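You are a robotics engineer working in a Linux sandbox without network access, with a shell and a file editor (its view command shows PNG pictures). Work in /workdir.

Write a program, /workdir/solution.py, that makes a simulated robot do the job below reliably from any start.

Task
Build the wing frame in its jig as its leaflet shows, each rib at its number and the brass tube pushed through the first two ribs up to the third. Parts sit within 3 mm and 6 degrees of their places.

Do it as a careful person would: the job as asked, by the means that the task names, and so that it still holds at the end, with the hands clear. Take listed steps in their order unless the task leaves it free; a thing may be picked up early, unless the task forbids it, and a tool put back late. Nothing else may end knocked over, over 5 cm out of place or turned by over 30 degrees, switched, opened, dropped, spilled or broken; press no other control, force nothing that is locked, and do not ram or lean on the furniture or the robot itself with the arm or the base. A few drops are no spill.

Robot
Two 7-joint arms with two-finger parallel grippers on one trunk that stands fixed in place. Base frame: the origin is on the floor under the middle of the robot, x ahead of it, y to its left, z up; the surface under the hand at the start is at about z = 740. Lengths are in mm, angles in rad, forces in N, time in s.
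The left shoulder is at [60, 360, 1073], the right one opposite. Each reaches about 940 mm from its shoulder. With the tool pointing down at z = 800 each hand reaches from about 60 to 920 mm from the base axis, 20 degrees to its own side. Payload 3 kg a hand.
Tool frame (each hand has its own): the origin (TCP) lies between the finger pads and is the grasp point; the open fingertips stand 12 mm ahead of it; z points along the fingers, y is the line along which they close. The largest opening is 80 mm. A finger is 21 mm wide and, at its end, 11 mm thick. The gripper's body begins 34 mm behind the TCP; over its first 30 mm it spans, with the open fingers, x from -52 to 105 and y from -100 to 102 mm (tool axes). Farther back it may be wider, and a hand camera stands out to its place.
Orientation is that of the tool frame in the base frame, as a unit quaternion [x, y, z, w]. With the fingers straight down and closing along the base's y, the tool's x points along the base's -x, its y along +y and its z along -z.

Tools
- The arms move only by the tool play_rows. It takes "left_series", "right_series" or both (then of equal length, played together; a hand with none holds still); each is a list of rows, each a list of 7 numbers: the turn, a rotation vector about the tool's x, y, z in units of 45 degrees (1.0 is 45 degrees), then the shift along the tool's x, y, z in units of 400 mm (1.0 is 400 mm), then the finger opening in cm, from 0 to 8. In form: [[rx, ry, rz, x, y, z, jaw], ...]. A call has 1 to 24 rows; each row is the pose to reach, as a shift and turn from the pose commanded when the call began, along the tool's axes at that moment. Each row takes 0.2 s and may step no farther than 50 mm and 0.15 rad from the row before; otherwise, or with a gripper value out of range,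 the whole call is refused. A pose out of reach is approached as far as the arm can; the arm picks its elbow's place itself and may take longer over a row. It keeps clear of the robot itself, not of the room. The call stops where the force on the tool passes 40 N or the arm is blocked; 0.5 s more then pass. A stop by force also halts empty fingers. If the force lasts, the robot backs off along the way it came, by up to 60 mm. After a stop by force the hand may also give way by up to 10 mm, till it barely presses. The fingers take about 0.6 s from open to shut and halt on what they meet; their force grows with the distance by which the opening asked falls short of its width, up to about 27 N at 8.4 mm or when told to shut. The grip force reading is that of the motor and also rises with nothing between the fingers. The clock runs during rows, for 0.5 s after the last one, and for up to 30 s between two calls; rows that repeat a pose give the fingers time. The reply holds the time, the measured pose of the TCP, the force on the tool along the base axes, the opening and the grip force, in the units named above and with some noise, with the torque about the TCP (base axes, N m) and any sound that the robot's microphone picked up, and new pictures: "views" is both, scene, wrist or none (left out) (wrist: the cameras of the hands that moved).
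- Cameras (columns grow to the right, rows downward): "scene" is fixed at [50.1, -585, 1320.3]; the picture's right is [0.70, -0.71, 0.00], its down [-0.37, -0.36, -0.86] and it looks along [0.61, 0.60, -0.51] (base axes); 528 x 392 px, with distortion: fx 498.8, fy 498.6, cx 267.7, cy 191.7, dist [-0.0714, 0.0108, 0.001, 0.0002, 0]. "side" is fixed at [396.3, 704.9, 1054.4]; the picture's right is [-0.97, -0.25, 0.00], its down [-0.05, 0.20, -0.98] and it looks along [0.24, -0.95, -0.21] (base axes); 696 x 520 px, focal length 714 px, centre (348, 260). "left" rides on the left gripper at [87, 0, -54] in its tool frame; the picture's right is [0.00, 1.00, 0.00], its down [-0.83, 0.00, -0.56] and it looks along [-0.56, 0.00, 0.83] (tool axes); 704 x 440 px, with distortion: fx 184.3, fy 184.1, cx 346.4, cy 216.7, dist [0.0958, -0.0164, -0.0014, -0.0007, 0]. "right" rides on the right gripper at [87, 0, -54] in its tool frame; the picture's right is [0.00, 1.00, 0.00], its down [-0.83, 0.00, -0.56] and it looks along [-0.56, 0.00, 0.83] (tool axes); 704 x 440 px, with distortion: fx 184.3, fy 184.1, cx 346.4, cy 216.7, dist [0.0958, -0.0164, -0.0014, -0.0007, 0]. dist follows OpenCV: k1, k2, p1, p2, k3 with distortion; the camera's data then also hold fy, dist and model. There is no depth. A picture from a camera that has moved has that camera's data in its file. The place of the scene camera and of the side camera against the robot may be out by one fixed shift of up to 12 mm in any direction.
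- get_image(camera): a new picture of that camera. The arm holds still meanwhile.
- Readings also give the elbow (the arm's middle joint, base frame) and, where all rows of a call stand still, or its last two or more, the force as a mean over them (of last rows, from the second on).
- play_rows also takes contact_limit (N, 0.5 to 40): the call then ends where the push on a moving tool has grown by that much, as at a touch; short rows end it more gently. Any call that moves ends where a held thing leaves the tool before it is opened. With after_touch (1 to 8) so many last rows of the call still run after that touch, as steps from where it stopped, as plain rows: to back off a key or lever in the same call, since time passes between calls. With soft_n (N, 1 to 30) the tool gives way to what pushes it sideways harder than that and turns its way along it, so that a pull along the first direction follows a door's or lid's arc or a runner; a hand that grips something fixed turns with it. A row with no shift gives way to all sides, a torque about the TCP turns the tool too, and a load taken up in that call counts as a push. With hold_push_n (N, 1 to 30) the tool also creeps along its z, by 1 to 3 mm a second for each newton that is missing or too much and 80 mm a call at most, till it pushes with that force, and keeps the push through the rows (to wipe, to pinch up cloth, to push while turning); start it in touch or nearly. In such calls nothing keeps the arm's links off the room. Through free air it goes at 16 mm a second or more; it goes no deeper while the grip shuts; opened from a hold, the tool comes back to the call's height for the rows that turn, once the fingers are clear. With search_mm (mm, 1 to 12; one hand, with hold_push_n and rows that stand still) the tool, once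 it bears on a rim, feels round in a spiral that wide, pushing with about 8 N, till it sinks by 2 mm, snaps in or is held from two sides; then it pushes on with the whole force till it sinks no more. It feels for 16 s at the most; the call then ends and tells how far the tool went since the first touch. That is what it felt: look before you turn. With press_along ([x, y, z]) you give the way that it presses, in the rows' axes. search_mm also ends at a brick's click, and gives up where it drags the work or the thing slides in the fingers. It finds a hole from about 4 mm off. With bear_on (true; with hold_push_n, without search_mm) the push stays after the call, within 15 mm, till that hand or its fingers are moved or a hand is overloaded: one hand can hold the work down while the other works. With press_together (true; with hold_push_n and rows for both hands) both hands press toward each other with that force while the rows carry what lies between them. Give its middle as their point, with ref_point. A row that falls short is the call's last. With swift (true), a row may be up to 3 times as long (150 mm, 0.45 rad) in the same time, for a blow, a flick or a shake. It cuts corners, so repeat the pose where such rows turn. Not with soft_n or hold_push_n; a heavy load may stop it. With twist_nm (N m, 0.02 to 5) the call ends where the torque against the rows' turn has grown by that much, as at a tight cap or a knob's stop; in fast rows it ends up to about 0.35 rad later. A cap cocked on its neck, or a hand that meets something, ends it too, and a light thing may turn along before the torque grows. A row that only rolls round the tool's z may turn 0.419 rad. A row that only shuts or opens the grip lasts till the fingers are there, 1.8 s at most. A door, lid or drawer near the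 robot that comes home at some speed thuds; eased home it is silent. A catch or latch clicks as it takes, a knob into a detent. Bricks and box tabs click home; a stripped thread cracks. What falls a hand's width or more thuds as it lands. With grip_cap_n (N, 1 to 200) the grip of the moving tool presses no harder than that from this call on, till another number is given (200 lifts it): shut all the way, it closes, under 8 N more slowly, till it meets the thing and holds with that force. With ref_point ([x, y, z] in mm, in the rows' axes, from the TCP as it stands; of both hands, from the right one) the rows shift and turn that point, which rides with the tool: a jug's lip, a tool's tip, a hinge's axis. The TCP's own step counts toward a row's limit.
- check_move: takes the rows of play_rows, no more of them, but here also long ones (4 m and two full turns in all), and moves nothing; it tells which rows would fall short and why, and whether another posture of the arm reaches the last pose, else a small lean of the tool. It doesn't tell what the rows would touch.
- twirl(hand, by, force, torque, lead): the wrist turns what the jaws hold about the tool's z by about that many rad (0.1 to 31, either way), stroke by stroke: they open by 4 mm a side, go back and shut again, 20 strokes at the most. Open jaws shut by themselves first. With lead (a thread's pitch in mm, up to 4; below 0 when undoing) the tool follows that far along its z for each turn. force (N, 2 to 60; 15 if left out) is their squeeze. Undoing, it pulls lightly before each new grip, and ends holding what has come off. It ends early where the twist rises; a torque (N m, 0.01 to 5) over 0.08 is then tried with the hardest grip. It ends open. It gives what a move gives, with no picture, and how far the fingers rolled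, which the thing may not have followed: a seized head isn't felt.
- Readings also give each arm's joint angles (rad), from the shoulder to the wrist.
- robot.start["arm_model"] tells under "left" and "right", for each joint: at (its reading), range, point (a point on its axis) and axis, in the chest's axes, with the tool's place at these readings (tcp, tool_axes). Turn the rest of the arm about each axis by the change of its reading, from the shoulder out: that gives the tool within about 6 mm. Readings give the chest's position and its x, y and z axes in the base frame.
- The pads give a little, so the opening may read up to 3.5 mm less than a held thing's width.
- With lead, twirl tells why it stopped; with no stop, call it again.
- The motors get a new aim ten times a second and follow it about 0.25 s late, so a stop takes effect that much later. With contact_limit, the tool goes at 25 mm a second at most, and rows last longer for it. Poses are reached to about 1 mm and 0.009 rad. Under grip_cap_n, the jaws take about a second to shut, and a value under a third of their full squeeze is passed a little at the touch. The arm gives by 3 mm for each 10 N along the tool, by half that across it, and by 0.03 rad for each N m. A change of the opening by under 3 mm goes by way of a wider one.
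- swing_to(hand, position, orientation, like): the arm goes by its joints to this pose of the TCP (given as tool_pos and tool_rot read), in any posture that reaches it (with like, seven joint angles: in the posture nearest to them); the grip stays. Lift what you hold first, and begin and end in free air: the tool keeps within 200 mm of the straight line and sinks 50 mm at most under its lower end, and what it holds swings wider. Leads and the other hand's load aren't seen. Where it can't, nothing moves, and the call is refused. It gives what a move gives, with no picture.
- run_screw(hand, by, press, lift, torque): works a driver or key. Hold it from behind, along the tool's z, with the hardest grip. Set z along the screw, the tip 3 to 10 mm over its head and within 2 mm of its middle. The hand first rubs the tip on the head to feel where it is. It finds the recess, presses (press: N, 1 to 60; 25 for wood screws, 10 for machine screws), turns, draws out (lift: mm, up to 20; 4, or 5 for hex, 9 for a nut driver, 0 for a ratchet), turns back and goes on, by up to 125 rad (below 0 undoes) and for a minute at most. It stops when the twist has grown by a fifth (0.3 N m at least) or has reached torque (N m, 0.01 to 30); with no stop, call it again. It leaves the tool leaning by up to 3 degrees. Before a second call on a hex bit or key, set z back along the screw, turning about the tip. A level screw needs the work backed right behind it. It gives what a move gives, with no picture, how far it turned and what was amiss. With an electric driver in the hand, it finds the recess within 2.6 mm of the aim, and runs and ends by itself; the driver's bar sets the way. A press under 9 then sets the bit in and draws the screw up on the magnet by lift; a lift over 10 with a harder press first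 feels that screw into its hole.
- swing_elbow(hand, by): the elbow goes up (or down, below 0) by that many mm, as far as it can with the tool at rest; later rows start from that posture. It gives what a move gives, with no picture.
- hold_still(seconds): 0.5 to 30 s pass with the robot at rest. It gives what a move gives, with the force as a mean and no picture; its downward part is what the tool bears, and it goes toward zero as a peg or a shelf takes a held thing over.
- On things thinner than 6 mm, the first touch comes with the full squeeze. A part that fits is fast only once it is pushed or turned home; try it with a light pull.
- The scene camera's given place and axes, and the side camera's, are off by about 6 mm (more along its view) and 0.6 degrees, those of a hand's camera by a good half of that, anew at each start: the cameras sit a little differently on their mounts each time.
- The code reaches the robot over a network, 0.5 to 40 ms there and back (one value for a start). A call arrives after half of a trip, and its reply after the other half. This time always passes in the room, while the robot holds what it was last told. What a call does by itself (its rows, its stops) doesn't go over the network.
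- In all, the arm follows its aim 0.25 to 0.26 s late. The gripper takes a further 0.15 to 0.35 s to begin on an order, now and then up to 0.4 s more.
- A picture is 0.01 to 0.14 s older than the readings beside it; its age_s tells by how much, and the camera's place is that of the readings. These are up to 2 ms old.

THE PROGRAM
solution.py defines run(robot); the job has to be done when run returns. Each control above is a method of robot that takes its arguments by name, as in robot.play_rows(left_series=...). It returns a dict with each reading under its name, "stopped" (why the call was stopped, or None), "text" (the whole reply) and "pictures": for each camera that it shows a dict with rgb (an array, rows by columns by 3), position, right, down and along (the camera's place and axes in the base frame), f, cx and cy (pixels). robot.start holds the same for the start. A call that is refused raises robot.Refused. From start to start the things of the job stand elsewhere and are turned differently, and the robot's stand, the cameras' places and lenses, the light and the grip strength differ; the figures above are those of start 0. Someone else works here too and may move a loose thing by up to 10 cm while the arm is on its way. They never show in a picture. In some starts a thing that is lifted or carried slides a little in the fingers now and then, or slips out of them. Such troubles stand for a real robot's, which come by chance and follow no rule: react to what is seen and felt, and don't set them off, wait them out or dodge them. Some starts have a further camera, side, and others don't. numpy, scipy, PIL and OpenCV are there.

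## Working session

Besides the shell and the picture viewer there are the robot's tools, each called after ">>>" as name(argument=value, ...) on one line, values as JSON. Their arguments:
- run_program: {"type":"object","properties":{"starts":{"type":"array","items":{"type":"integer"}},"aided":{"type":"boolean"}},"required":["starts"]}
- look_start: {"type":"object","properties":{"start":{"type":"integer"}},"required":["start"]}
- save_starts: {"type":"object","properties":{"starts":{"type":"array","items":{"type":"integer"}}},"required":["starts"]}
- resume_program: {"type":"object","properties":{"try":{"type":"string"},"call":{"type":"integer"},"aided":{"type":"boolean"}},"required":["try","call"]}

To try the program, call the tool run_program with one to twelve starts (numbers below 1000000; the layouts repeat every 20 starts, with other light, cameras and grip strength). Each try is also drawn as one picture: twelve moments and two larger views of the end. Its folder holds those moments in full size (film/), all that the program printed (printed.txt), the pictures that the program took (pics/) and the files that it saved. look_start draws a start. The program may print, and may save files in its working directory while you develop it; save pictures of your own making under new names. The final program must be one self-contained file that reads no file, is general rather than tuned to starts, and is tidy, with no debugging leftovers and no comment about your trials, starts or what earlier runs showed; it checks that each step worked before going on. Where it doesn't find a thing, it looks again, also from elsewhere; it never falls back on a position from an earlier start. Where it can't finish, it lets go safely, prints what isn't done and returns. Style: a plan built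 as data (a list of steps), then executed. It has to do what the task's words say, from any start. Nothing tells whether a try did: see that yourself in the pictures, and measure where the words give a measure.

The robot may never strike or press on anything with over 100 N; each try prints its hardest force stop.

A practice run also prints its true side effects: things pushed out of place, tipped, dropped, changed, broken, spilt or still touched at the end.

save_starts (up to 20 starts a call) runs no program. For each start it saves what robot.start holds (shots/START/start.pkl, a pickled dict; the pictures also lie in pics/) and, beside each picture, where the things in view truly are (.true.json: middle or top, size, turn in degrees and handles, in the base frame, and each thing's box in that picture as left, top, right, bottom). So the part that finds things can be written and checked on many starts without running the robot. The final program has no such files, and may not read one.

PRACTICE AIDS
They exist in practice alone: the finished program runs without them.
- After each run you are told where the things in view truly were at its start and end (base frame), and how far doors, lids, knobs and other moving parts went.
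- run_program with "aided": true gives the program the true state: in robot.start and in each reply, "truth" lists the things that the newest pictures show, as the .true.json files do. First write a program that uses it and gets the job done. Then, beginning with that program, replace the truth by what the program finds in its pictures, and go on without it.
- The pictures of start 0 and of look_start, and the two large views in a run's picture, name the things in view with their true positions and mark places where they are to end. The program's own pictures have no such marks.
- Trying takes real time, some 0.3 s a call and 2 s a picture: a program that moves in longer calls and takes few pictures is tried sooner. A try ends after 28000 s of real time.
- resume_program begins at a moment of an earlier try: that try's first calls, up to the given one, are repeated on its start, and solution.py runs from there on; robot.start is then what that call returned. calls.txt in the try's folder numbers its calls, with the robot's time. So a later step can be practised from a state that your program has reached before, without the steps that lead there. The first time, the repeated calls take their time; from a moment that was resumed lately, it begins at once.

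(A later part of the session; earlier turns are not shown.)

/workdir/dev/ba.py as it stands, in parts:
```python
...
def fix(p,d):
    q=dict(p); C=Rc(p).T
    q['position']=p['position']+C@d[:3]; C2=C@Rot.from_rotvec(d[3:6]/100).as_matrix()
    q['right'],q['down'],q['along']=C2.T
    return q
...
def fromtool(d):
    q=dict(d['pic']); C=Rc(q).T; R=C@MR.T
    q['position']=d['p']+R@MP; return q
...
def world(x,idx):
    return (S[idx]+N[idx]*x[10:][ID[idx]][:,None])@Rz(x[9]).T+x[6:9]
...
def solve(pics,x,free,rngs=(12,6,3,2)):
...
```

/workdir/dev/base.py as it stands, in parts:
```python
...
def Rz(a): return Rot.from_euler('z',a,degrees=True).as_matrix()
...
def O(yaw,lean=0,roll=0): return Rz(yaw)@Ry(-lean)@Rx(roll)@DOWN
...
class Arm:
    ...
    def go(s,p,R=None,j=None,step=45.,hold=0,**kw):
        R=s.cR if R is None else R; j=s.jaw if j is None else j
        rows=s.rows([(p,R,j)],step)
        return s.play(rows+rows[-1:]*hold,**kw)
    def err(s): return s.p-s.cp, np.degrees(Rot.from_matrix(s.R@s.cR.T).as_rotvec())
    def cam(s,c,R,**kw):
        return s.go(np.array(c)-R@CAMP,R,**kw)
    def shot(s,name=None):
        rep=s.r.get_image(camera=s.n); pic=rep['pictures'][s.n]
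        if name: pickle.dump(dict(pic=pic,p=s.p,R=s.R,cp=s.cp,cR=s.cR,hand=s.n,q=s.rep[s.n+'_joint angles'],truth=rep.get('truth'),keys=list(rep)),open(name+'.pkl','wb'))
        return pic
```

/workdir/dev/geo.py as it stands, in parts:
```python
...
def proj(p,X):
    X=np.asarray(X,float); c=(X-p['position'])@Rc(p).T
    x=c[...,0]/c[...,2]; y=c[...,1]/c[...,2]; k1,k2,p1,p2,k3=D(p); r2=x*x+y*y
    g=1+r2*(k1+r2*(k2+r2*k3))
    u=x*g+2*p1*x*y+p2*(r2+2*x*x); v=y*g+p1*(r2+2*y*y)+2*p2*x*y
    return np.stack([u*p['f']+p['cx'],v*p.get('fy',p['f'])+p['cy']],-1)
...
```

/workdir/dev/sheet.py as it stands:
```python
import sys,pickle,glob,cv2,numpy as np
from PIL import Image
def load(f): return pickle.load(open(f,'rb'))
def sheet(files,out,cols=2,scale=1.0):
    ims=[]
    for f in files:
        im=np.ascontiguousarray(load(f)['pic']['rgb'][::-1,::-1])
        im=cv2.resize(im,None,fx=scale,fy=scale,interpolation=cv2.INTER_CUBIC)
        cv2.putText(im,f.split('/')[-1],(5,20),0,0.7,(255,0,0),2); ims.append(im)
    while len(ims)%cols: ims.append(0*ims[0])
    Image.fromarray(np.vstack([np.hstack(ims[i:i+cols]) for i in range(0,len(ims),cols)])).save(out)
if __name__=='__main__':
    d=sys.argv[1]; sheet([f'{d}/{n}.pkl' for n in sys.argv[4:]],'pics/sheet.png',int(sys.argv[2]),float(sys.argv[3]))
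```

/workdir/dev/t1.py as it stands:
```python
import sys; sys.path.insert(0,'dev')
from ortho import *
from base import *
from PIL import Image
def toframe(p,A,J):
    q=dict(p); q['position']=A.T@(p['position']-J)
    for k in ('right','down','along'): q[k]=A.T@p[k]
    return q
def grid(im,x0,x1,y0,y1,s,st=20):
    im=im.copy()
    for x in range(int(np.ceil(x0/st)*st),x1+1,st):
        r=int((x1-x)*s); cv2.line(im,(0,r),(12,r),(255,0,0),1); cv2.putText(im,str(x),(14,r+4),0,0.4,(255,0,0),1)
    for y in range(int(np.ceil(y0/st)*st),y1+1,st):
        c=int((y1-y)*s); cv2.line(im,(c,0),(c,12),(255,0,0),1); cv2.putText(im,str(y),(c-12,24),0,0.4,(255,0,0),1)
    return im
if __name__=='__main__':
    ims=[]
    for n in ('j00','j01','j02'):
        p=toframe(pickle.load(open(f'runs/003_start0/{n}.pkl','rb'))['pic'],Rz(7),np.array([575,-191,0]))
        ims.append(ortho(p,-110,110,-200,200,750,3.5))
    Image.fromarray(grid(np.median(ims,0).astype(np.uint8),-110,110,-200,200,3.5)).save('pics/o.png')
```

```bash
cd /workdir; cat > dev/ba2.py <<'EOF'
from ba import *
Ds=[pickle.load(open(f,'rb')) for f in sorted(glob.glob('runs/003_start0/j*.pkl'))]
x,_=pickle.load(open('dev/jigviews.pkl','rb'))
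pics=[d['pic'] for d in Ds]
x,M=solve(pics,x,np.r_[0:10,11:17,18:23],(2,))
def intr(p,v):
    q=dict(p); q['f']=p['f']+v[0]; q['fy']=p['fy']+v[1]; q['cx']=p['cx']+v[2]; q['cy']=p['cy']+v[3]; q['dist']=p['dist']+np.r_[v[4:8],0]/100; return q
free=np.r_[0:10,11:16,18:23]
for mode in ('cam','tool','mix'):
  for nI in (0,4,8):
    def res(v):
        y=x.copy(); y[free]=v[:len(free)]; I=np.zeros(8); I[:nI]=v[len(free)+1:]; w={'cam':0,'tool':1,'mix':v[len(free)]}[mode]
        out=[]
        for d,(i,uv,n) in zip(Ds,M):
            p=dict(d['pic']); p['position']=p['position']*(1-w)+w*fromtool(d)['position']
            out.append(np.sum((proj(intr(fix(p,y),I),world(y,i))-uv)*n,1))
        return np.concatenate(out)
    s=least_squares(res,np.r_[x[free],0.5,np.zeros(nI)],loss='cauchy',f_scale=0.4)
    print(mode,nI,np.median(abs(s.fun))*1.48,s.x)
EOF
time python3 dev/ba2.py
```

```text
2 8690 0.25132564080230707 [   3.665   -1.722   -4.14     0.134    0.211    0.105  573.489 -190.906  754.015    6.806    0.      -0.217   -0.262   -0.301    0.005    0.001   -0.221
    0.      -0.274    0.187   -0.701   -0.081    0.336]
cam 0 0.25547273835971773 [   3.668   -1.716   -4.141    0.139    0.209    0.108  573.486 -190.907  754.019    6.804   -0.219   -0.264   -0.298    0.008    0.002   -0.273    0.184
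   -0.697   -0.082    0.336    0.5  ]
cam 4 0.25793245269048554 [    3.651    -1.335    -4.442     0.059     0.209     0.109   573.457  -190.903   754.098     6.805    -0.222    -0.265    -0.298     0.017     0.01
    -0.275     0.287    -0.628    -0.077     0.341 -4831.567     0.325    -0.125    -0.043     0.611]
cam 8 0.2502620368526098 [     3.652     -1.161     -4.551      0.006      0.242      0.115    573.444   -190.9      754.167      6.804     -0.23      -0.27      -0.31       0.002
      0.002     -0.275      0.311     -0.606     -0.08       0.363 -16428.528      0.304     -0.225      0.022      0.87       0.022      0.007      0.032
      0.017]
tool 0 0.23632976305793474 [   3.665   -1.23    -3.899    0.223    0.2      0.115  574.069 -190.935  754.227    6.805   -0.179   -0.224   -0.231    0.043    0.045   -0.261    0.033
   -0.735   -0.117    0.331    0.5  ]
tool 4 0.23007270515599532 [   3.517   -1.278   -4.269    0.092    0.18     0.129  574.03  -190.897  754.092    6.804   -0.196   -0.22    -0.239    0.036    0.02    -0.271    0.123
   -0.719   -0.128    0.353    6.982    0.699    0.425   -0.339    0.273]
tool 8 0.22889054322135943 [   3.517   -1.212   -4.272    0.118    0.204    0.131  574.025 -190.892  754.124    6.804   -0.214   -0.228   -0.246    0.026    0.014   -0.27     0.134
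   -0.697   -0.129    0.363  -53.299    0.61     0.318   -0.289    0.288   -0.005    0.017    0.002    0.009]
mix 0 0.2148804438555592 [   3.669   -1.379   -4.007    0.206    0.199    0.115  573.865 -190.918  754.174    6.804   -0.199   -0.234   -0.261    0.019    0.017   -0.267    0.082
   -0.723   -0.108    0.326    0.638]
mix 4 0.20744421882359304 [   3.559   -1.311   -4.317    0.076    0.187    0.126  573.85  -190.895  754.094    6.804   -0.21    -0.24    -0.263    0.021    0.011   -0.271    0.16
   -0.702   -0.116    0.343    0.676    0.567    0.267   -0.248    0.386]
mix 8 0.2045378347498597 [   3.561   -1.212   -4.352    0.078    0.21     0.129  573.84  -190.889  754.137    6.804   -0.227   -0.249   -0.271    0.011    0.001   -0.272    0.176
   -0.678   -0.117    0.358    0.673    0.496    0.159   -0.198    0.476   -0.       0.015    0.012    0.01 ]
real	0m24.040s
user	0m32.832s
sys	0m0.291s
```

```bash
cd /workdir; cat > dev/rect.py <<'EOF'
from ba import *
def rect(p,o,u,v,ur,vr,s,st=5,gain=True):
    o,u,v=map(lambda a:np.array(a,float),(o,u,v))
    sg=np.sign(ur[1]-ur[0]); us=np.arange(ur[0],ur[1],sg/s); sv=np.sign(vr[1]-vr[0]); vs=np.arange(vr[0],vr[1],sv/s)
    X=o+us[None,:,None]*u+vs[:,None,None]*v
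    uv=proj(p,X).astype(np.float32); c=(X-p['position'])@Rc(p).T
    uv[(c[...,2]<1)|(np.hypot(c[...,0],c[...,1])>2.2*c[...,2])]=-10
    im=cv2.remap(p['rgb'],uv[...,0],uv[...,1],cv2.INTER_CUBIC)
    if gain: im=(255*(im/255.)**0.55).astype(np.uint8)
    ov=im.copy()
    for a in range(int(np.ceil(min(ur)/st)*st),int(max(ur))+1,st):
        c=int(round(abs(a-ur[0])*s)); cv2.line(ov,(c,0),(c,9999),(255,0,0),1); cv2.putText(im,str(a),(c+2,11),0,0.38,(255,0,0),1);cv2.putText(ov,str(a),(c+2,11),0,0.38,(255,0,0),1)
    for a in range(int(np.ceil(min(vr)/st)*st),int(max(vr))+1,st):
        r=int(round(abs(a-vr[0])*s)); cv2.line(ov,(0,r),(9999,r),(255,0,0),1); cv2.putText(im,str(a),(2,r-2),0,0.38,(255,0,0),1);cv2.putText(ov,str(a),(2,r-2),0,0.38,(255,0,0),1)
    return cv2.addWeighted(im,0.7,ov,0.3,0)
def save(rows,f='pics/o.png'):
    R=[]
    for r in rows:
        h=max(i.shape[0] for i in r); R.append(np.hstack([np.pad(i,((0,h-i.shape[0]),(0,4),(0,0))) for i in r]))
    w=max(i.shape[1] for i in R); Image.fromarray(np.vstack([np.pad(i,((0,4),(0,w-i.shape[1]),(0,0))) for i in R])).save(f)
x,V=pickle.load(open('dev/jigviews.pkl','rb'))
EOF
cat > dev/t2.py <<'EOF'
from rect import *
for i,v in enumerate(V): print(i,v['position'])
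ex,ey,ez=np.eye(3)
save([[rect(V[17],[-53,0,0],ey,ez,(175,145),(790,750),12),rect(V[7],[10,0,0],ey,ez,(175,145),(790,750),12),rect(V[18],[0,137,0],ex,ez,(-15,-85),(790,750),10)],
      [rect(V[19],[0,137,0],ex,ez,(90,50),(790,750),12),rect(V[23],[0,-158,0],ex,ez,(-55,25),(790,750),12)]])
EOF
python3 dev/t2.py
```

```text
0 [ -3.4   143.232 918.54 ]
1 [ -1.99    2.112 917.908]
2 [  -2.206 -135.514  919.208]
3 [ -62.082 -146.702  866.591]
4 [-61.975 -70.353 865.218]
5 [-62.091   3.255 865.041]
6 [-63.702  77.38  866.713]
7 [-64.181 163.817 868.454]
8 [  5.679 164.076 868.473]
9 [  7.012  79.377 867.309]
10 [  5.371   2.638 866.258]
11 [  6.904 -73.098 865.936]
12 [   8.065 -146.01   866.736]
13 [-112.843 -155.897  825.215]
14 [-112.579  -76.222  825.272]
15 [-113.998    2.78   826.172]
16 [-112.996   84.558  825.951]
17 [-111.889  162.588  824.505]
18 [-44.664 203.746 829.059]
19 [ 43.429 203.965 831.281]
20 [ 44.352 103.343 830.157]
21 [-46.229 102.806 830.15 ]
22 [-27.277 -58.929 829.947]
23 [ -10.299 -204.815  830.412]
24 [  -3.776 -104.557  829.825]
25 [ -4.57   35.912 827.778]
```

View /workdir/pics/o.png

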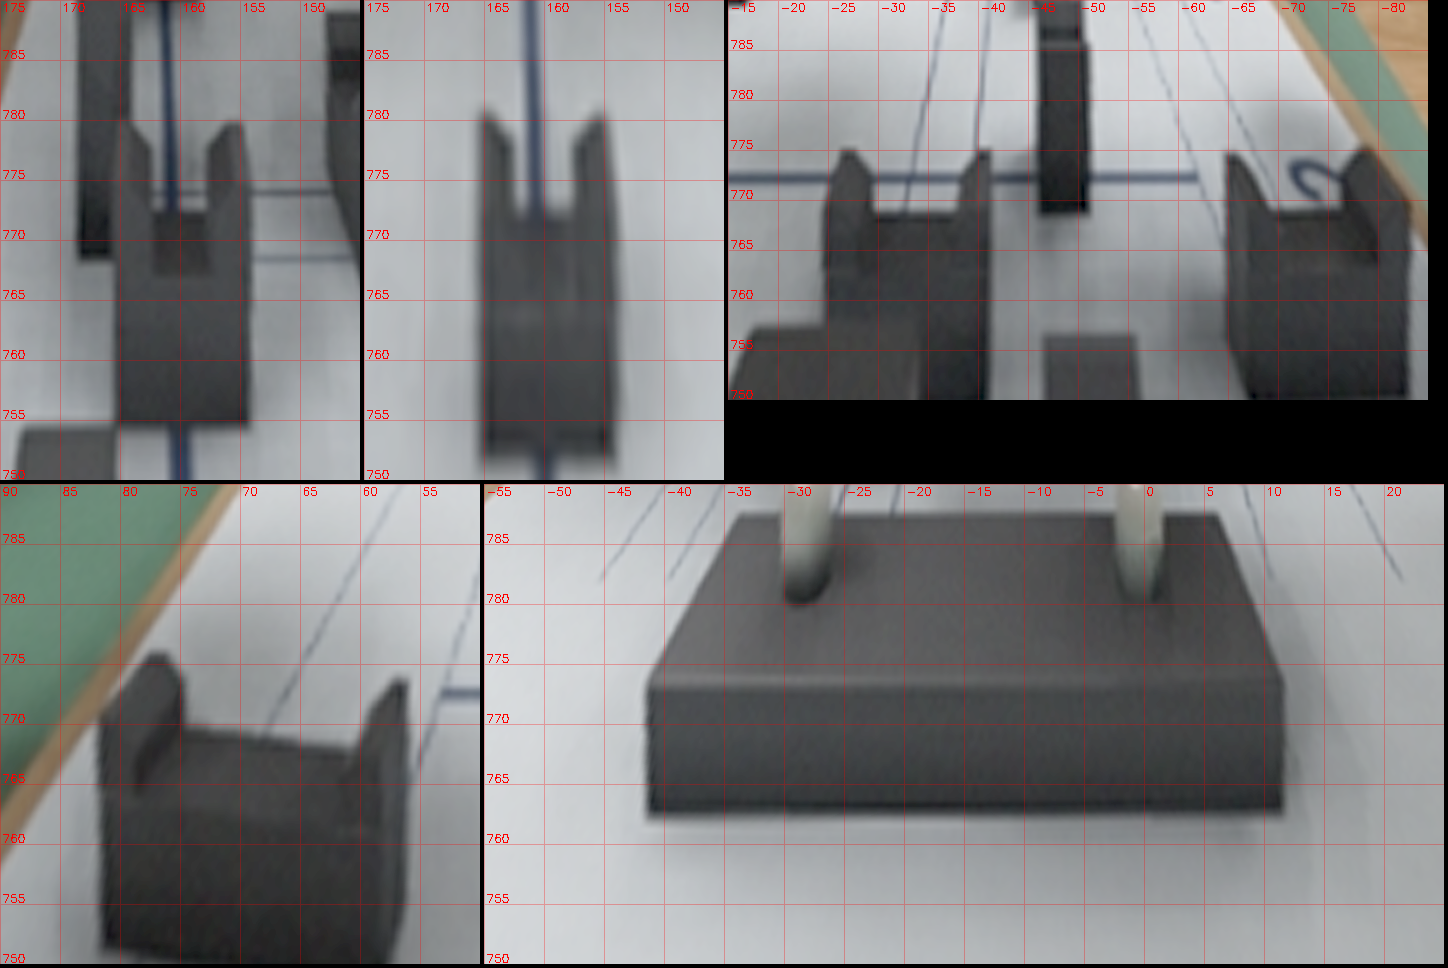

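```bash
cd /workdir; python3 dev/sheet.py runs/003_start0 2 1 h31 h32 h35 h39 h40 h41
```

```text
(no output)
```

View /workdir/pics/sheet.png

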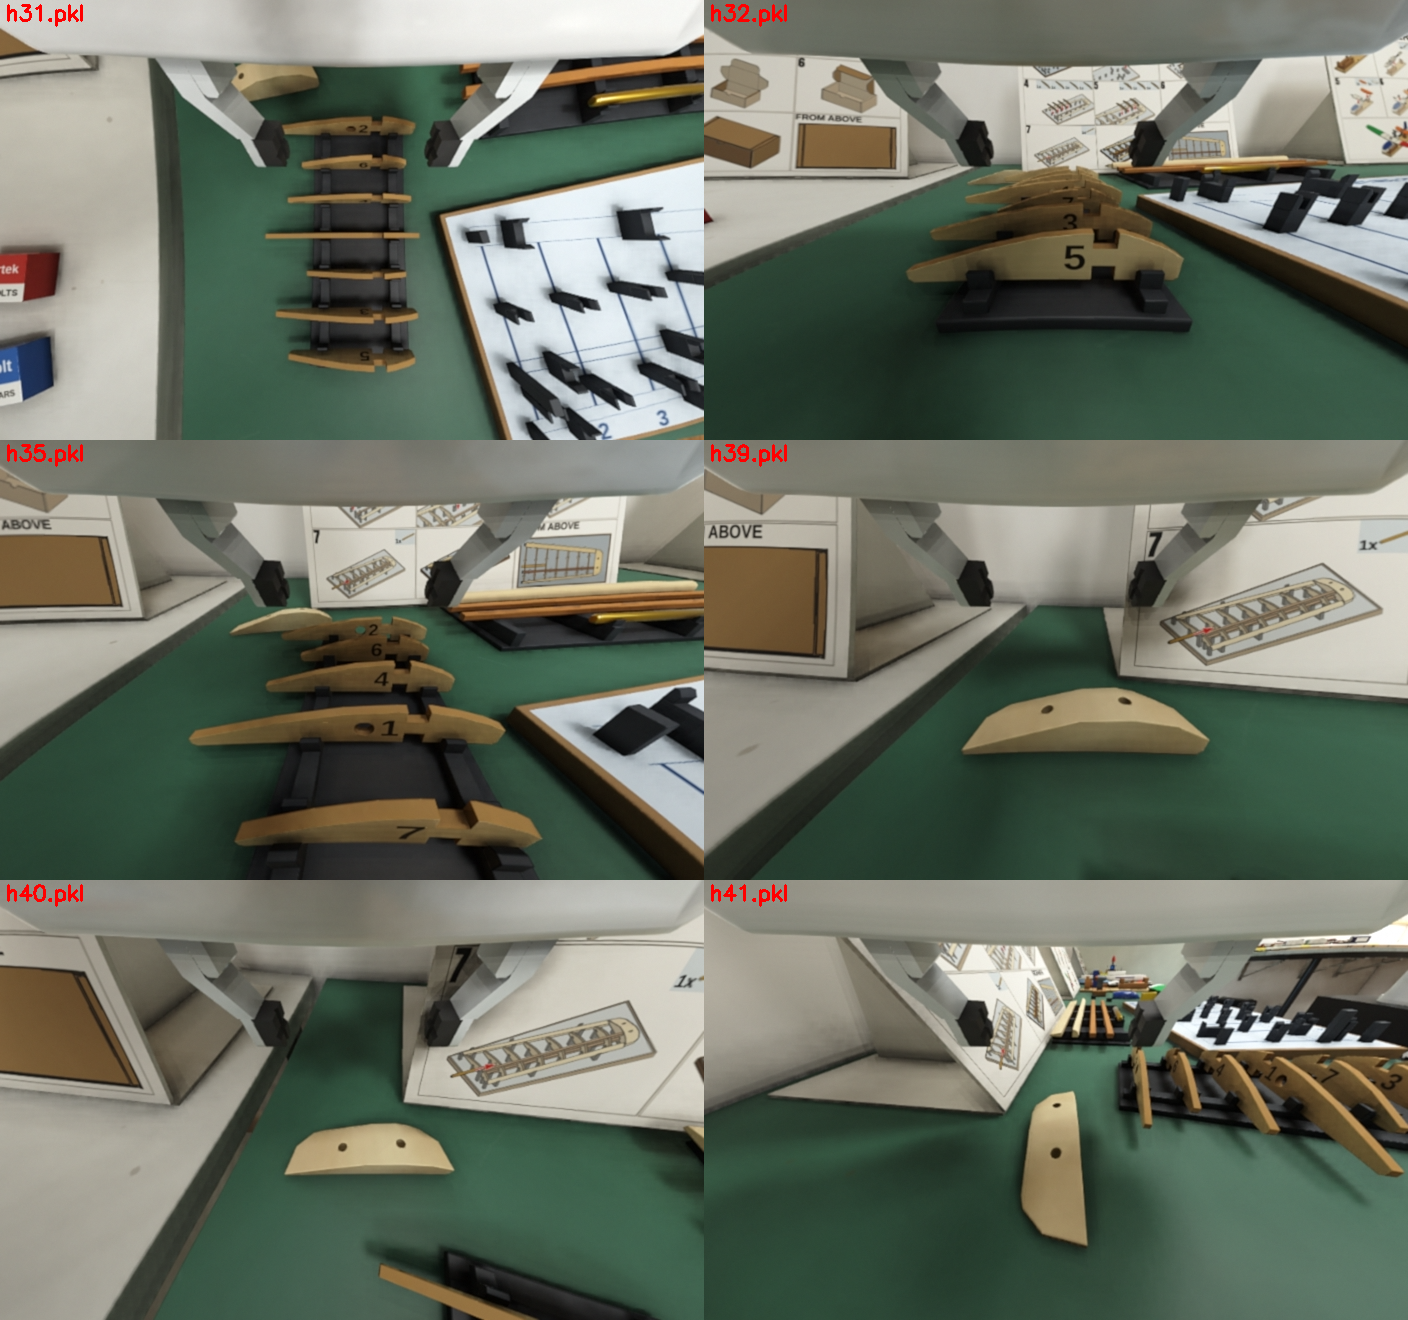

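```bash
cd /workdir; cat > dev/t3.py <<'EOF'
from rect import *
def mix(d):
    p=dict(d['pic']); p['position']=0.4*p['position']+0.6*fromtool(d)['position']; return p
x=x.copy(); x[:10]=[3.669,-1.379,-4.007,0.206,0.199,0.115,573.865,-190.918,754.174,6.804]
Ds=[pickle.load(open(f,'rb')) for f in sorted(glob.glob('runs/003_start0/h*.pkl'))]
pics=[mix(d) for d in Ds]
y=x.copy(); y[:6]=0
use=[pics[i] for i in (0,1,2,3,4,11)]
y,M=solve(use,y,np.arange(3),(14,8))
y,M=solve(use,y,np.arange(6),(8,4,2))
print([len(m[0]) for m in M])
HV=[fix(p,y) for p in pics]
RV=[fix(mix(pickle.load(open(f,'rb'))),x) for f in sorted(glob.glob('runs/003_start0/r*.pkl'))]
pickle.dump((HV,RV),open('dev/hviews.pkl','wb'))
H=[toframe(p,Rz(-6),np.array([637,80,0])) for p in HV]
ex,ey,ez=np.eye(3)
save([[rect(H[1],[-98,0,0],ey,ez,(70,-50),(780,738),10)],[rect(H[4],[-2,0,0],ey,ez,(90,-60),(780,745),10)],[rect(H[7],[94,0,0],ey,ez,(90,-60),(780,745),10)]])
EOF
python3 dev/t3.py
```

```text
14 551 1.330279713649374 [  -3.033   -1.737   -3.939    0.       0.       0.     573.865 -190.918  754.174    6.804    0.      -0.217   -0.262   -0.3      0.005    0.      -0.219
    0.      -0.275    0.187   -0.699   -0.081    0.336]
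8 624 0.9925929266598199 [  -1.382   -1.62    -5.295    0.       0.       0.     573.865 -190.918  754.174    6.804    0.      -0.217   -0.262   -0.3      0.005    0.      -0.219
    0.      -0.275    0.187   -0.699   -0.081    0.336]
8 625 0.6498877765267733 [  -0.455   -1.512   -5.83    -0.848   -0.317    0.693  573.865 -190.918  754.174    6.804    0.      -0.217   -0.262   -0.3      0.005    0.      -0.219
    0.      -0.275    0.187   -0.699   -0.081    0.336]
4 605 0.556830834326589 [  -0.113   -1.484   -6.011   -0.837   -0.332    0.67   573.865 -190.918  754.174    6.804    0.      -0.217   -0.262   -0.3      0.005    0.      -0.219
    0.      -0.275    0.187   -0.699   -0.081    0.336]
2 715 0.2621781483596685 [   0.092   -1.965   -7.337   -0.617    0.176    0.126  573.865 -190.918  754.174    6.804    0.      -0.217   -0.262   -0.3      0.005    0.      -0.219
    0.      -0.275    0.187   -0.699   -0.081    0.336]
[359, 69, 33, 111, 67, 76]
```

View /workdir/pics/o.png

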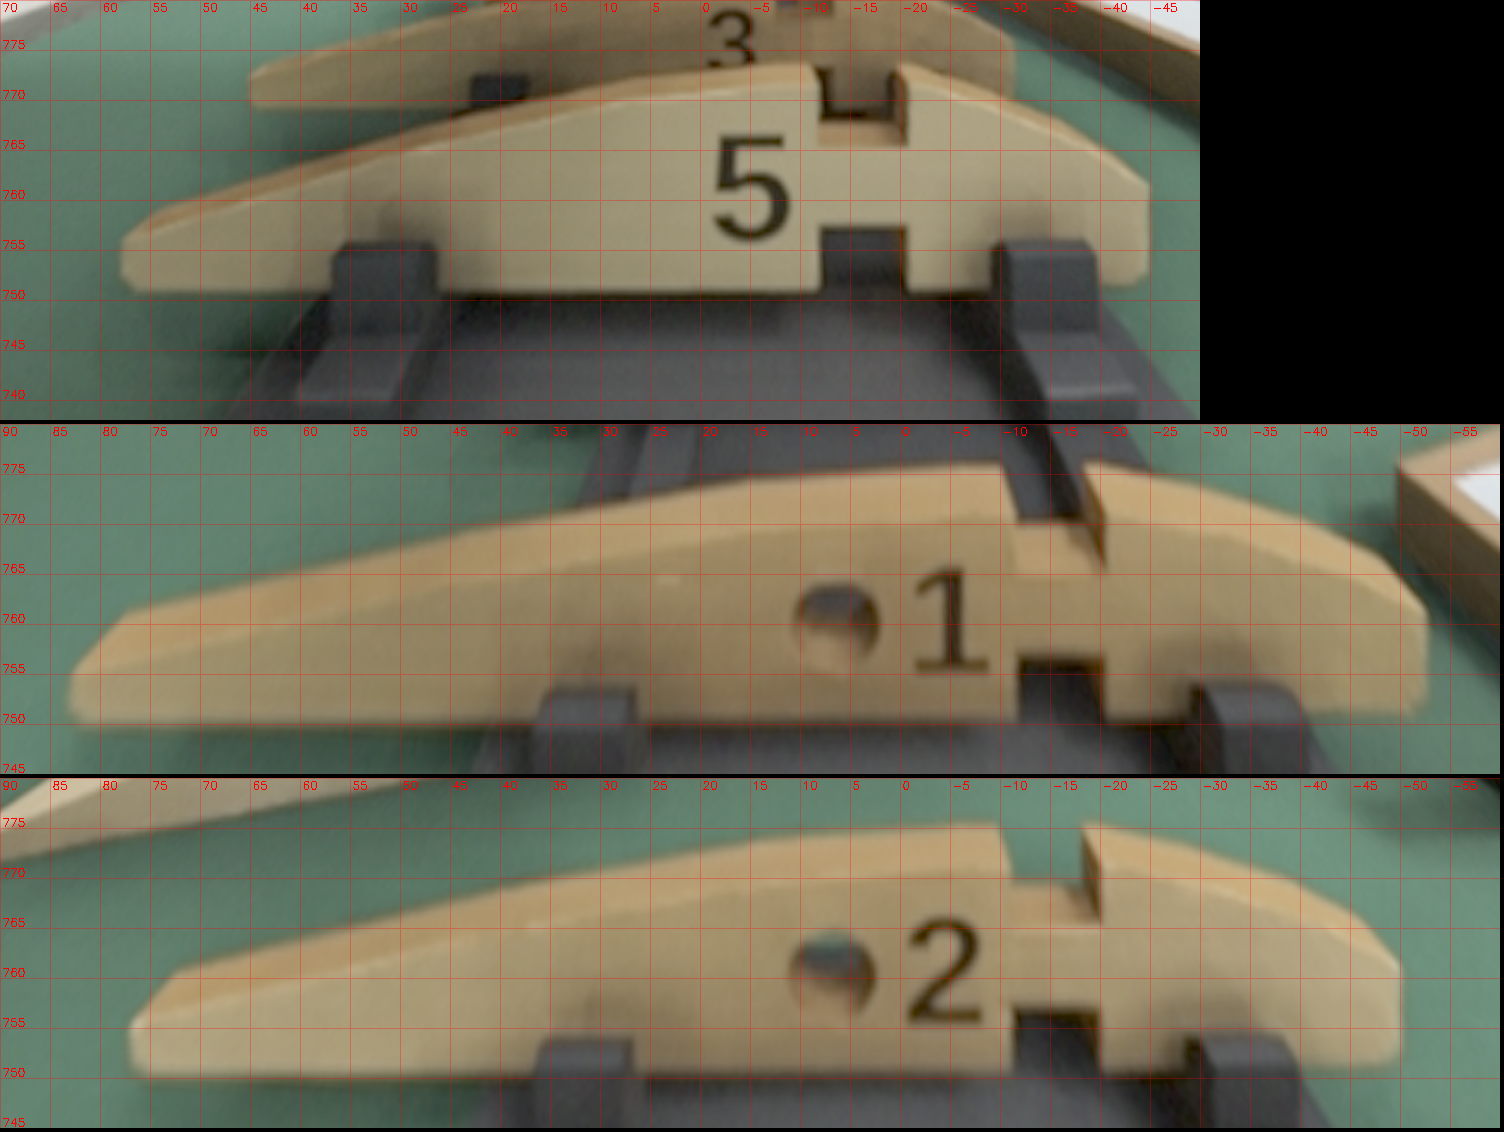

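```bash
cd /workdir; python3 dev/sheet.py runs/003_start0 2 1 r26 r27 r28 r29
```

```text
(no output)
```

View /workdir/pics/sheet.png

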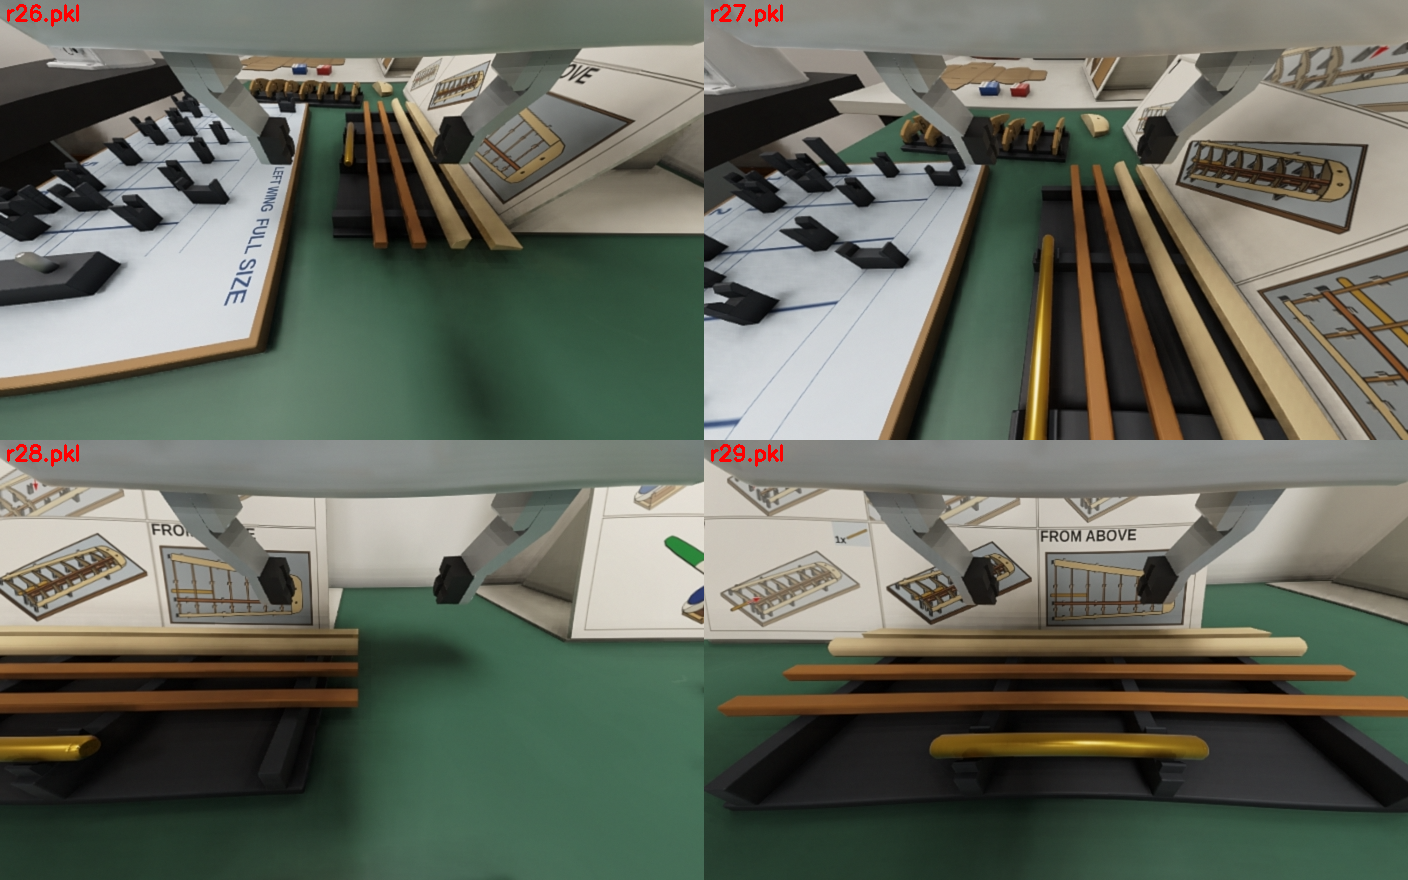

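```bash
cd /workdir; cat dev/base.py > solution.py; cat >> solution.py <<'EOF'
def run(robot):
    L=Arm(robot,'left'); R=Arm(robot,'right')
    J=np.array([574,-191,0.]); A=Rz(7)
    k=[0]
    def view(H,c,o,name):
        H.cam(c,o,hold=2); print(name,k[0],H.cp,*H.err()); H.shot(f'{name}{k[0]:02d}'); k[0]+=1
    R.go([500,-520,1000])
    L.go([600,0,950])
    view(L,J+A@[0,100,915],O(7,-30),'l')
    view(L,J+A@[-100,100,830],O(7,25),'l')
    view(L,J+A@[-20,150,865],O(7,0),'l')
    L.go([600,-100,900],O(-83))
    view(L,J+A@[0,200,830],O(-83,20),'l')
    view(L,J+A@[0,120,900],O(-83,-20),'l')
    L.go([600,-100,900],O(-83))
    view(L,J+A@[-50,195,797],O(-83,40),'l')
    view(L,J+A@[70,195,797],O(-83,40),'l')
    L.go([600,0,900],O(-20))
    H=np.array([637,80,0.]); B=Rz(-6)
    L.cam(H+B@[-140,-15,850],O(-6,45))
    view(L,H+B@[-135,-15,775],O(-6,48),'h')
    L.cam(H+B@[-140,-15,850],O(-6,45))
    view(L,H+B@[-30,0,803],O(-6,32),'h')
    L.go([780,156,880],O(8,20))
    view(L,[745,170,790],O(8,35),'t')
    view(L,[745,130,800],O(8,30),'t')
    L.go([760,156,900],O(8,0))
    view(L,[790,156,880],O(8,0),'t')
    L.go([700,156,900],O(-82))
    L.cam([780,250,850],O(-82,40))
    view(L,[785,245,780],O(-82,42),'t')
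    L.cam([780,250,850],O(-82,40))
    L.go([700,156,920],O(-90))
    L.go([700,156,920],O(-180))
    view(L,[850,156,880],O(-172,10),'t')
    L.go([650,200,950],O(-90))
    L.go([500,400,1000],O(0))
    R.go([600,-350,950],O(90))
    R.cam([775,-350,860],O(90,40))
    view(R,[775,-352,778],O(90,45),'r')
    view(R,[740,-350,778],O(90,45),'r')
    R.cam([727,-250,860],O(90,40))
    view(R,[727,-250,792],O(90,40),'r')
    R.cam([727,-250,900],O(90,20))
    R.go([600,-250,900],O(97,20))
    view(R,J+A@[-15,-195,800],O(97,40),'j')
    R.go([600,-250,900],O(90))
    p=R.cp.copy()
    for i in list(range(1,9))+list(range(7,-9,-1)):
        R.go(p+[0.25*i,0,0]); print(0.25*i,R.p-p)
    for i in list(range(1,9))+list(range(7,-9,-1)):
        R.go(p+[0,0.25*i,0]); print(0.25*i,R.p-p)
    for j in (40,20,16,12,10,8,4,0):
        R.go(p,j=j,hold=4); print(j,R.gap,R.rep['right_grip_force'],R.rep['time'])
        if j in (12,0): R.shot(f'g{j}')
    print(R.rep['text'])
EOF
```

```text
(no output)
```

>>> run_program(starts=[0])

```text
start 0: the program ran to its end; ended at 120 s after 116 calls; force stops 0; side effects: none; picture: runs/004_start0/film.png
truly, at the start (base frame, mm): wing jig middle [575.0, -191.0, 763.0], turned -83.0 degrees; first rib middle [638.0, 94.0, 762.0], turned -6.0 degrees; second rib middle [733.0, 83.0, 762.0], turned -6.0 degrees; third rib middle [574.0, 97.0, 762.0], turned -6.0 degrees; fourth rib middle [669.0, 85.0, 762.0], turned -6.0 degrees; fifth rib middle [542.0, 96.0, 762.0], turned -6.0 degrees; sixth rib middle [701.0, 78.0, 762.0], turned -6.0 degrees; seventh rib middle [605.0, 86.0, 762.0], turned -6.0 degrees; spruce spar middle [750.0, -170.0, 761.0], turned -90.0 degrees; spruce spar middle [773.0, -170.0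, 761.0], turned -90.0 degrees; balsa leading edge middle [796.0, -170.0, 763.0], turned -90.0 degrees; balsa trailing edge middle [823.0, -170.0, 761.0], turned -90.0 degrees; brass joiner tube middle [727.0, -170.0, 762.0], turned -90.0 degrees; balsa tip block middle [796.0, 156.0, 750.0], turned 8.0 degrees; rib holder middle [637.0, 80.0, 749.0], turned -6.0 degrees; brass nose weight middle [530.0, -470.0, 752.0], turned -90.0 degrees
truly, at the end (base frame, mm): wing jig middle [575.0, -191.0, 763.0], turned -83.0 degrees; first rib middle [638.0, 94.0, 762.0], turned -6.0 degrees; second rib middle [733.0, 83.0, 762.0], turned -6.0 degrees; third rib middle [574.0, 97.0, 762.0], turned -6.0 degrees; fourth rib middle [669.0, 85.0, 762.0], turned -6.0 degrees; fifth rib middle [542.0, 96.0, 762.0], turned -6.0 degrees; sixth rib middle [701.0, 78.0, 762.0], turned -6.0 degrees; seventh rib middle [605.0, 86.0, 762.0], turned -6.0 degrees; spruce spar middle [750.0, -170.0, 761.0], turned -90.0 degrees; spruce spar middle [773.0, -170.0, 761.0], turned -90.0 degrees; balsa leading edge middle [796.0, -170.0, 763.0], turned -90.0 degrees; balsa trailing edge middle [823.0, -170.0, 761.0], turned -90.0 degrees; brass joiner tube middle [727.0, -170.0, 762.0], turned -90.0 degrees; balsa tip block middle [796.0, 156.0, 750.0], turned 8.0 degrees; stick holder middle [775.0, -170.0, 751.0], turned -90.0 degrees; yellow flight battery middle [605.0, -470.0, 752.0], turned -86.0 degrees
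876.15 168.11 826.  ] [-34.05  -4.91  23.1 ] [-0.23 -0.02 -0.2 ]
t 12 [799.03 145.19 798.08] [-35.03  -3.69  23.12] [ 0.13 -0.22 -0.  ]
t 13 [755.87 142.77 841.93] [-33.97  -3.47  21.07] [ 0.13 -0.1  -0.07]
r 14 [ 775.   -252.3   801.33] [ 0.6  -0.3  -0.03] [-0.28  0.15  0.06]
r 15 [ 740.   -250.3   801.33] [-0.4  -0.4   1.17] [-0.21  0.07  0.03]
r 16 [ 727.   -148.64  806.56] [0.9  0.94 0.74] [-0.21  0.05  0.1 ]
j 17 [ 570.52 -285.77  814.56] [-1.72  0.77  2.14] [ 0.19 -0.15 -0.16]
0.25 [-0.5  0.6  0.6]
0.5 [0.5 0.2 0.6]
0.75 [ 1.   0.7 -0.1]
1.0 [0.9 0.4 0.3]
1.25 [0.9 0.4 0.3]
1.5 [ 1.5 -0.5  1.1]
1.75 [ 1.3 -0.4  1. ]
2.0 [2.2 0.3 0.1]
1.75 [ 1.5 -0.4  0. ]
1.5 [ 1.6 -0.3  0. ]
1.25 [0.6 0.3 0. ]
1.0 [0.7 0.2 0.1]
0.75 [0.6 0.2 0.1]
0.5 [0.7 0.2 0.1]
0.25 [-0.3 -0.4 -0.1]
0.0 [-0.1 -0.4  0. ]
-0.25 [-0.2 -0.4  0. ]
-0.5 [-0.9  0.3  0. ]
-0.75 [-0.8  0.2  0. ]
-1.0 [-1.4 -0.4 -0.9]
-1.25 [-1.4 -0.3 -0.8]
-1.5 [-1.3 -0.4  0.1]
-1.75 [-1.3 -0.4  0.2]
-2.0 [-2.   0.3  0. ]
0.25 [-0.7  0.2 -0.2]
0.5 [0.6 0.  0. ]
0.75 [ 0.4  0.1 -0.1]
1.0 [0.5 0.1 0. ]
1.25 [0.5 0.1 0. ]
1.5 [-0.3  1.1 -0.1]
1.75 [0.6 1.8 0. ]
2.0 [ 0.5  1.7 -0.2]
1.75 [ 0.6  1.7 -1. ]
1.5 [ 0.5  1.7 -1. ]
1.25 [1.  1.2 0. ]
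1.0 [ 0.9  1.5 -0.6]
0.75 [ 0.2  0.9 -0.7]
0.5 [ 0.3  1.  -0.5]
0.25 [ 0.  -0.7 -0.6]
0.0 [ 0.1 -0.6 -0.5]
-0.25 [ 0.2 -0.6 -1.7]
-0.5 [ 1.1 -1.4  0.1]
-0.75 [ 1.  -1.3 -0.1]
-1.0 [ 1.  -1.3  0. ]
-1.25 [ 1.  -1.3  0. ]
-1.5 [ 1.  -1.3  0. ]
-1.75 [ 1.  -1.3  0. ]
-2.0 [ 1.  -1.3  0. ]
40 40.2 0.0 108.4
20 19.9 0.1 110.3
16 15.9 0.0 111.8
12 12.0 0.0 113.3
10 10.1 0.1 114.9
8 7.9 0.1 116.9
4 3.8 0.0 118.4
0 0.1 21.3 120.2
time: 120.2
left_tool_pos: [465.3, 396.1, 1021.2]
left_tool_rot: [-0.002, 1.0, -0.001, 0.001]
left_ft_force: [-0.1, 0.2, -0.4]
left_mean force: [0.12, 0.17, -0.15]
left_wrist_torque: [-0.01, 0.0, -0.02]
left_finger_gap: 80.1
left_grip_force: 0.1
left_joint angles: [-0.747, -0.454, 0.648, 2.583, 0.332, 0.953, -0.344]
left_elbow: [35.9, 270.7, 1387.4]
right_tool_pos: [600.4, -249.8, 899.8]
right_tool_rot: [0.708, -0.706, 0.0, 0.0]
right_ft_force: [-0.4, -0.1, -0.1]
right_mean force: [0.18, 0.08, 0.03]
right_wrist_torque: [-0.03, 0.02, -0.04]
right_finger_gap: 0.1
right_grip_force: 21.3
right_joint angles: [0.274, 0.26, -0.073, 2.213, 0.031, 0.668, -1.395]
right_elbow: [216.1, -322.0, 1357.5]
right joints allow a turn about the tool's z of: [4.014, -2.967]
chest position: [0.1, -0.0, 1073.3]
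chest axes: [[1.0, 0.0, 0.0], [0.0, 1.0, 0.0], [0.0, 0.0, 1.0]]
```

```bash
cd /workdir; head -16 runs/004_start0/printed.txt; python3 dev/sheet.py runs/004_start0 2 1 h07 t10 t12 r14 r16 j17
```

```text
l 0 [609.8  -85.85 824.73] [-0.7  -0.55  0.47] [ 0.2  -0.02 -0.05]
l 1 [563.47 -91.54 817.83] [-0.37 -0.56 -0.33] [-0.13 -0.24  0.01]
l 2 [622.22 -33.95 811.  ] [-1.42  0.85  0.6 ] [-0.11 -0.01  0.22]
l 3 [561.84 -91.97 809.01] [ 1.86  0.87 -0.51] [-0.15 -0.05 -0.24]
l 4 [ 567.09 -134.71  819.5 ] [ 0.41 -0.29 -0.  ] [-0.18 -0.04  0.16]
l 5 [ 512.96 -104.15  811.56] [-0.16  1.25  0.74] [-0.09 -0.17  0.13]
l 6 [632.07 -89.52 811.56] [-0.17  1.22  2.04] [-0.1  -0.02  0.08]
h 7 [598.98  68.91 803.52] [0.52 0.09 0.08] [0.05 0.   0.25]
h 8 [709.    72.43 803.31] [0.5  1.57 0.39] [-0.05 -0.08 -0.09]
t 9 [846.24 184.23 795.67] [-0.54  0.17  0.83] [ 0.07 -0.12  0.2 ]
t 10 [846.35 144.24 796.73] [-0.55  1.86  1.87] [-0.15 -0.23  0.15]
t 11 [876.15 168.11 826.  ] [-34.05  -4.91  23.1 ] [-0.23 -0.02 -0.2 ]
t 12 [799.03 145.19 798.08] [-35.03  -3.69  23.12] [ 0.13 -0.22 -0.  ]
t 13 [755.87 142.77 841.93] [-33.97  -3.47  21.07] [ 0.13 -0.1  -0.07]
r 14 [ 775.   -252.3   801.33] [ 0.6  -0.3  -0.03] [-0.28  0.15  0.06]
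r 15 [ 740.   -250.3   801.33] [-0.4  -0.4   1.17] [-0.21  0.07  0.03]
```

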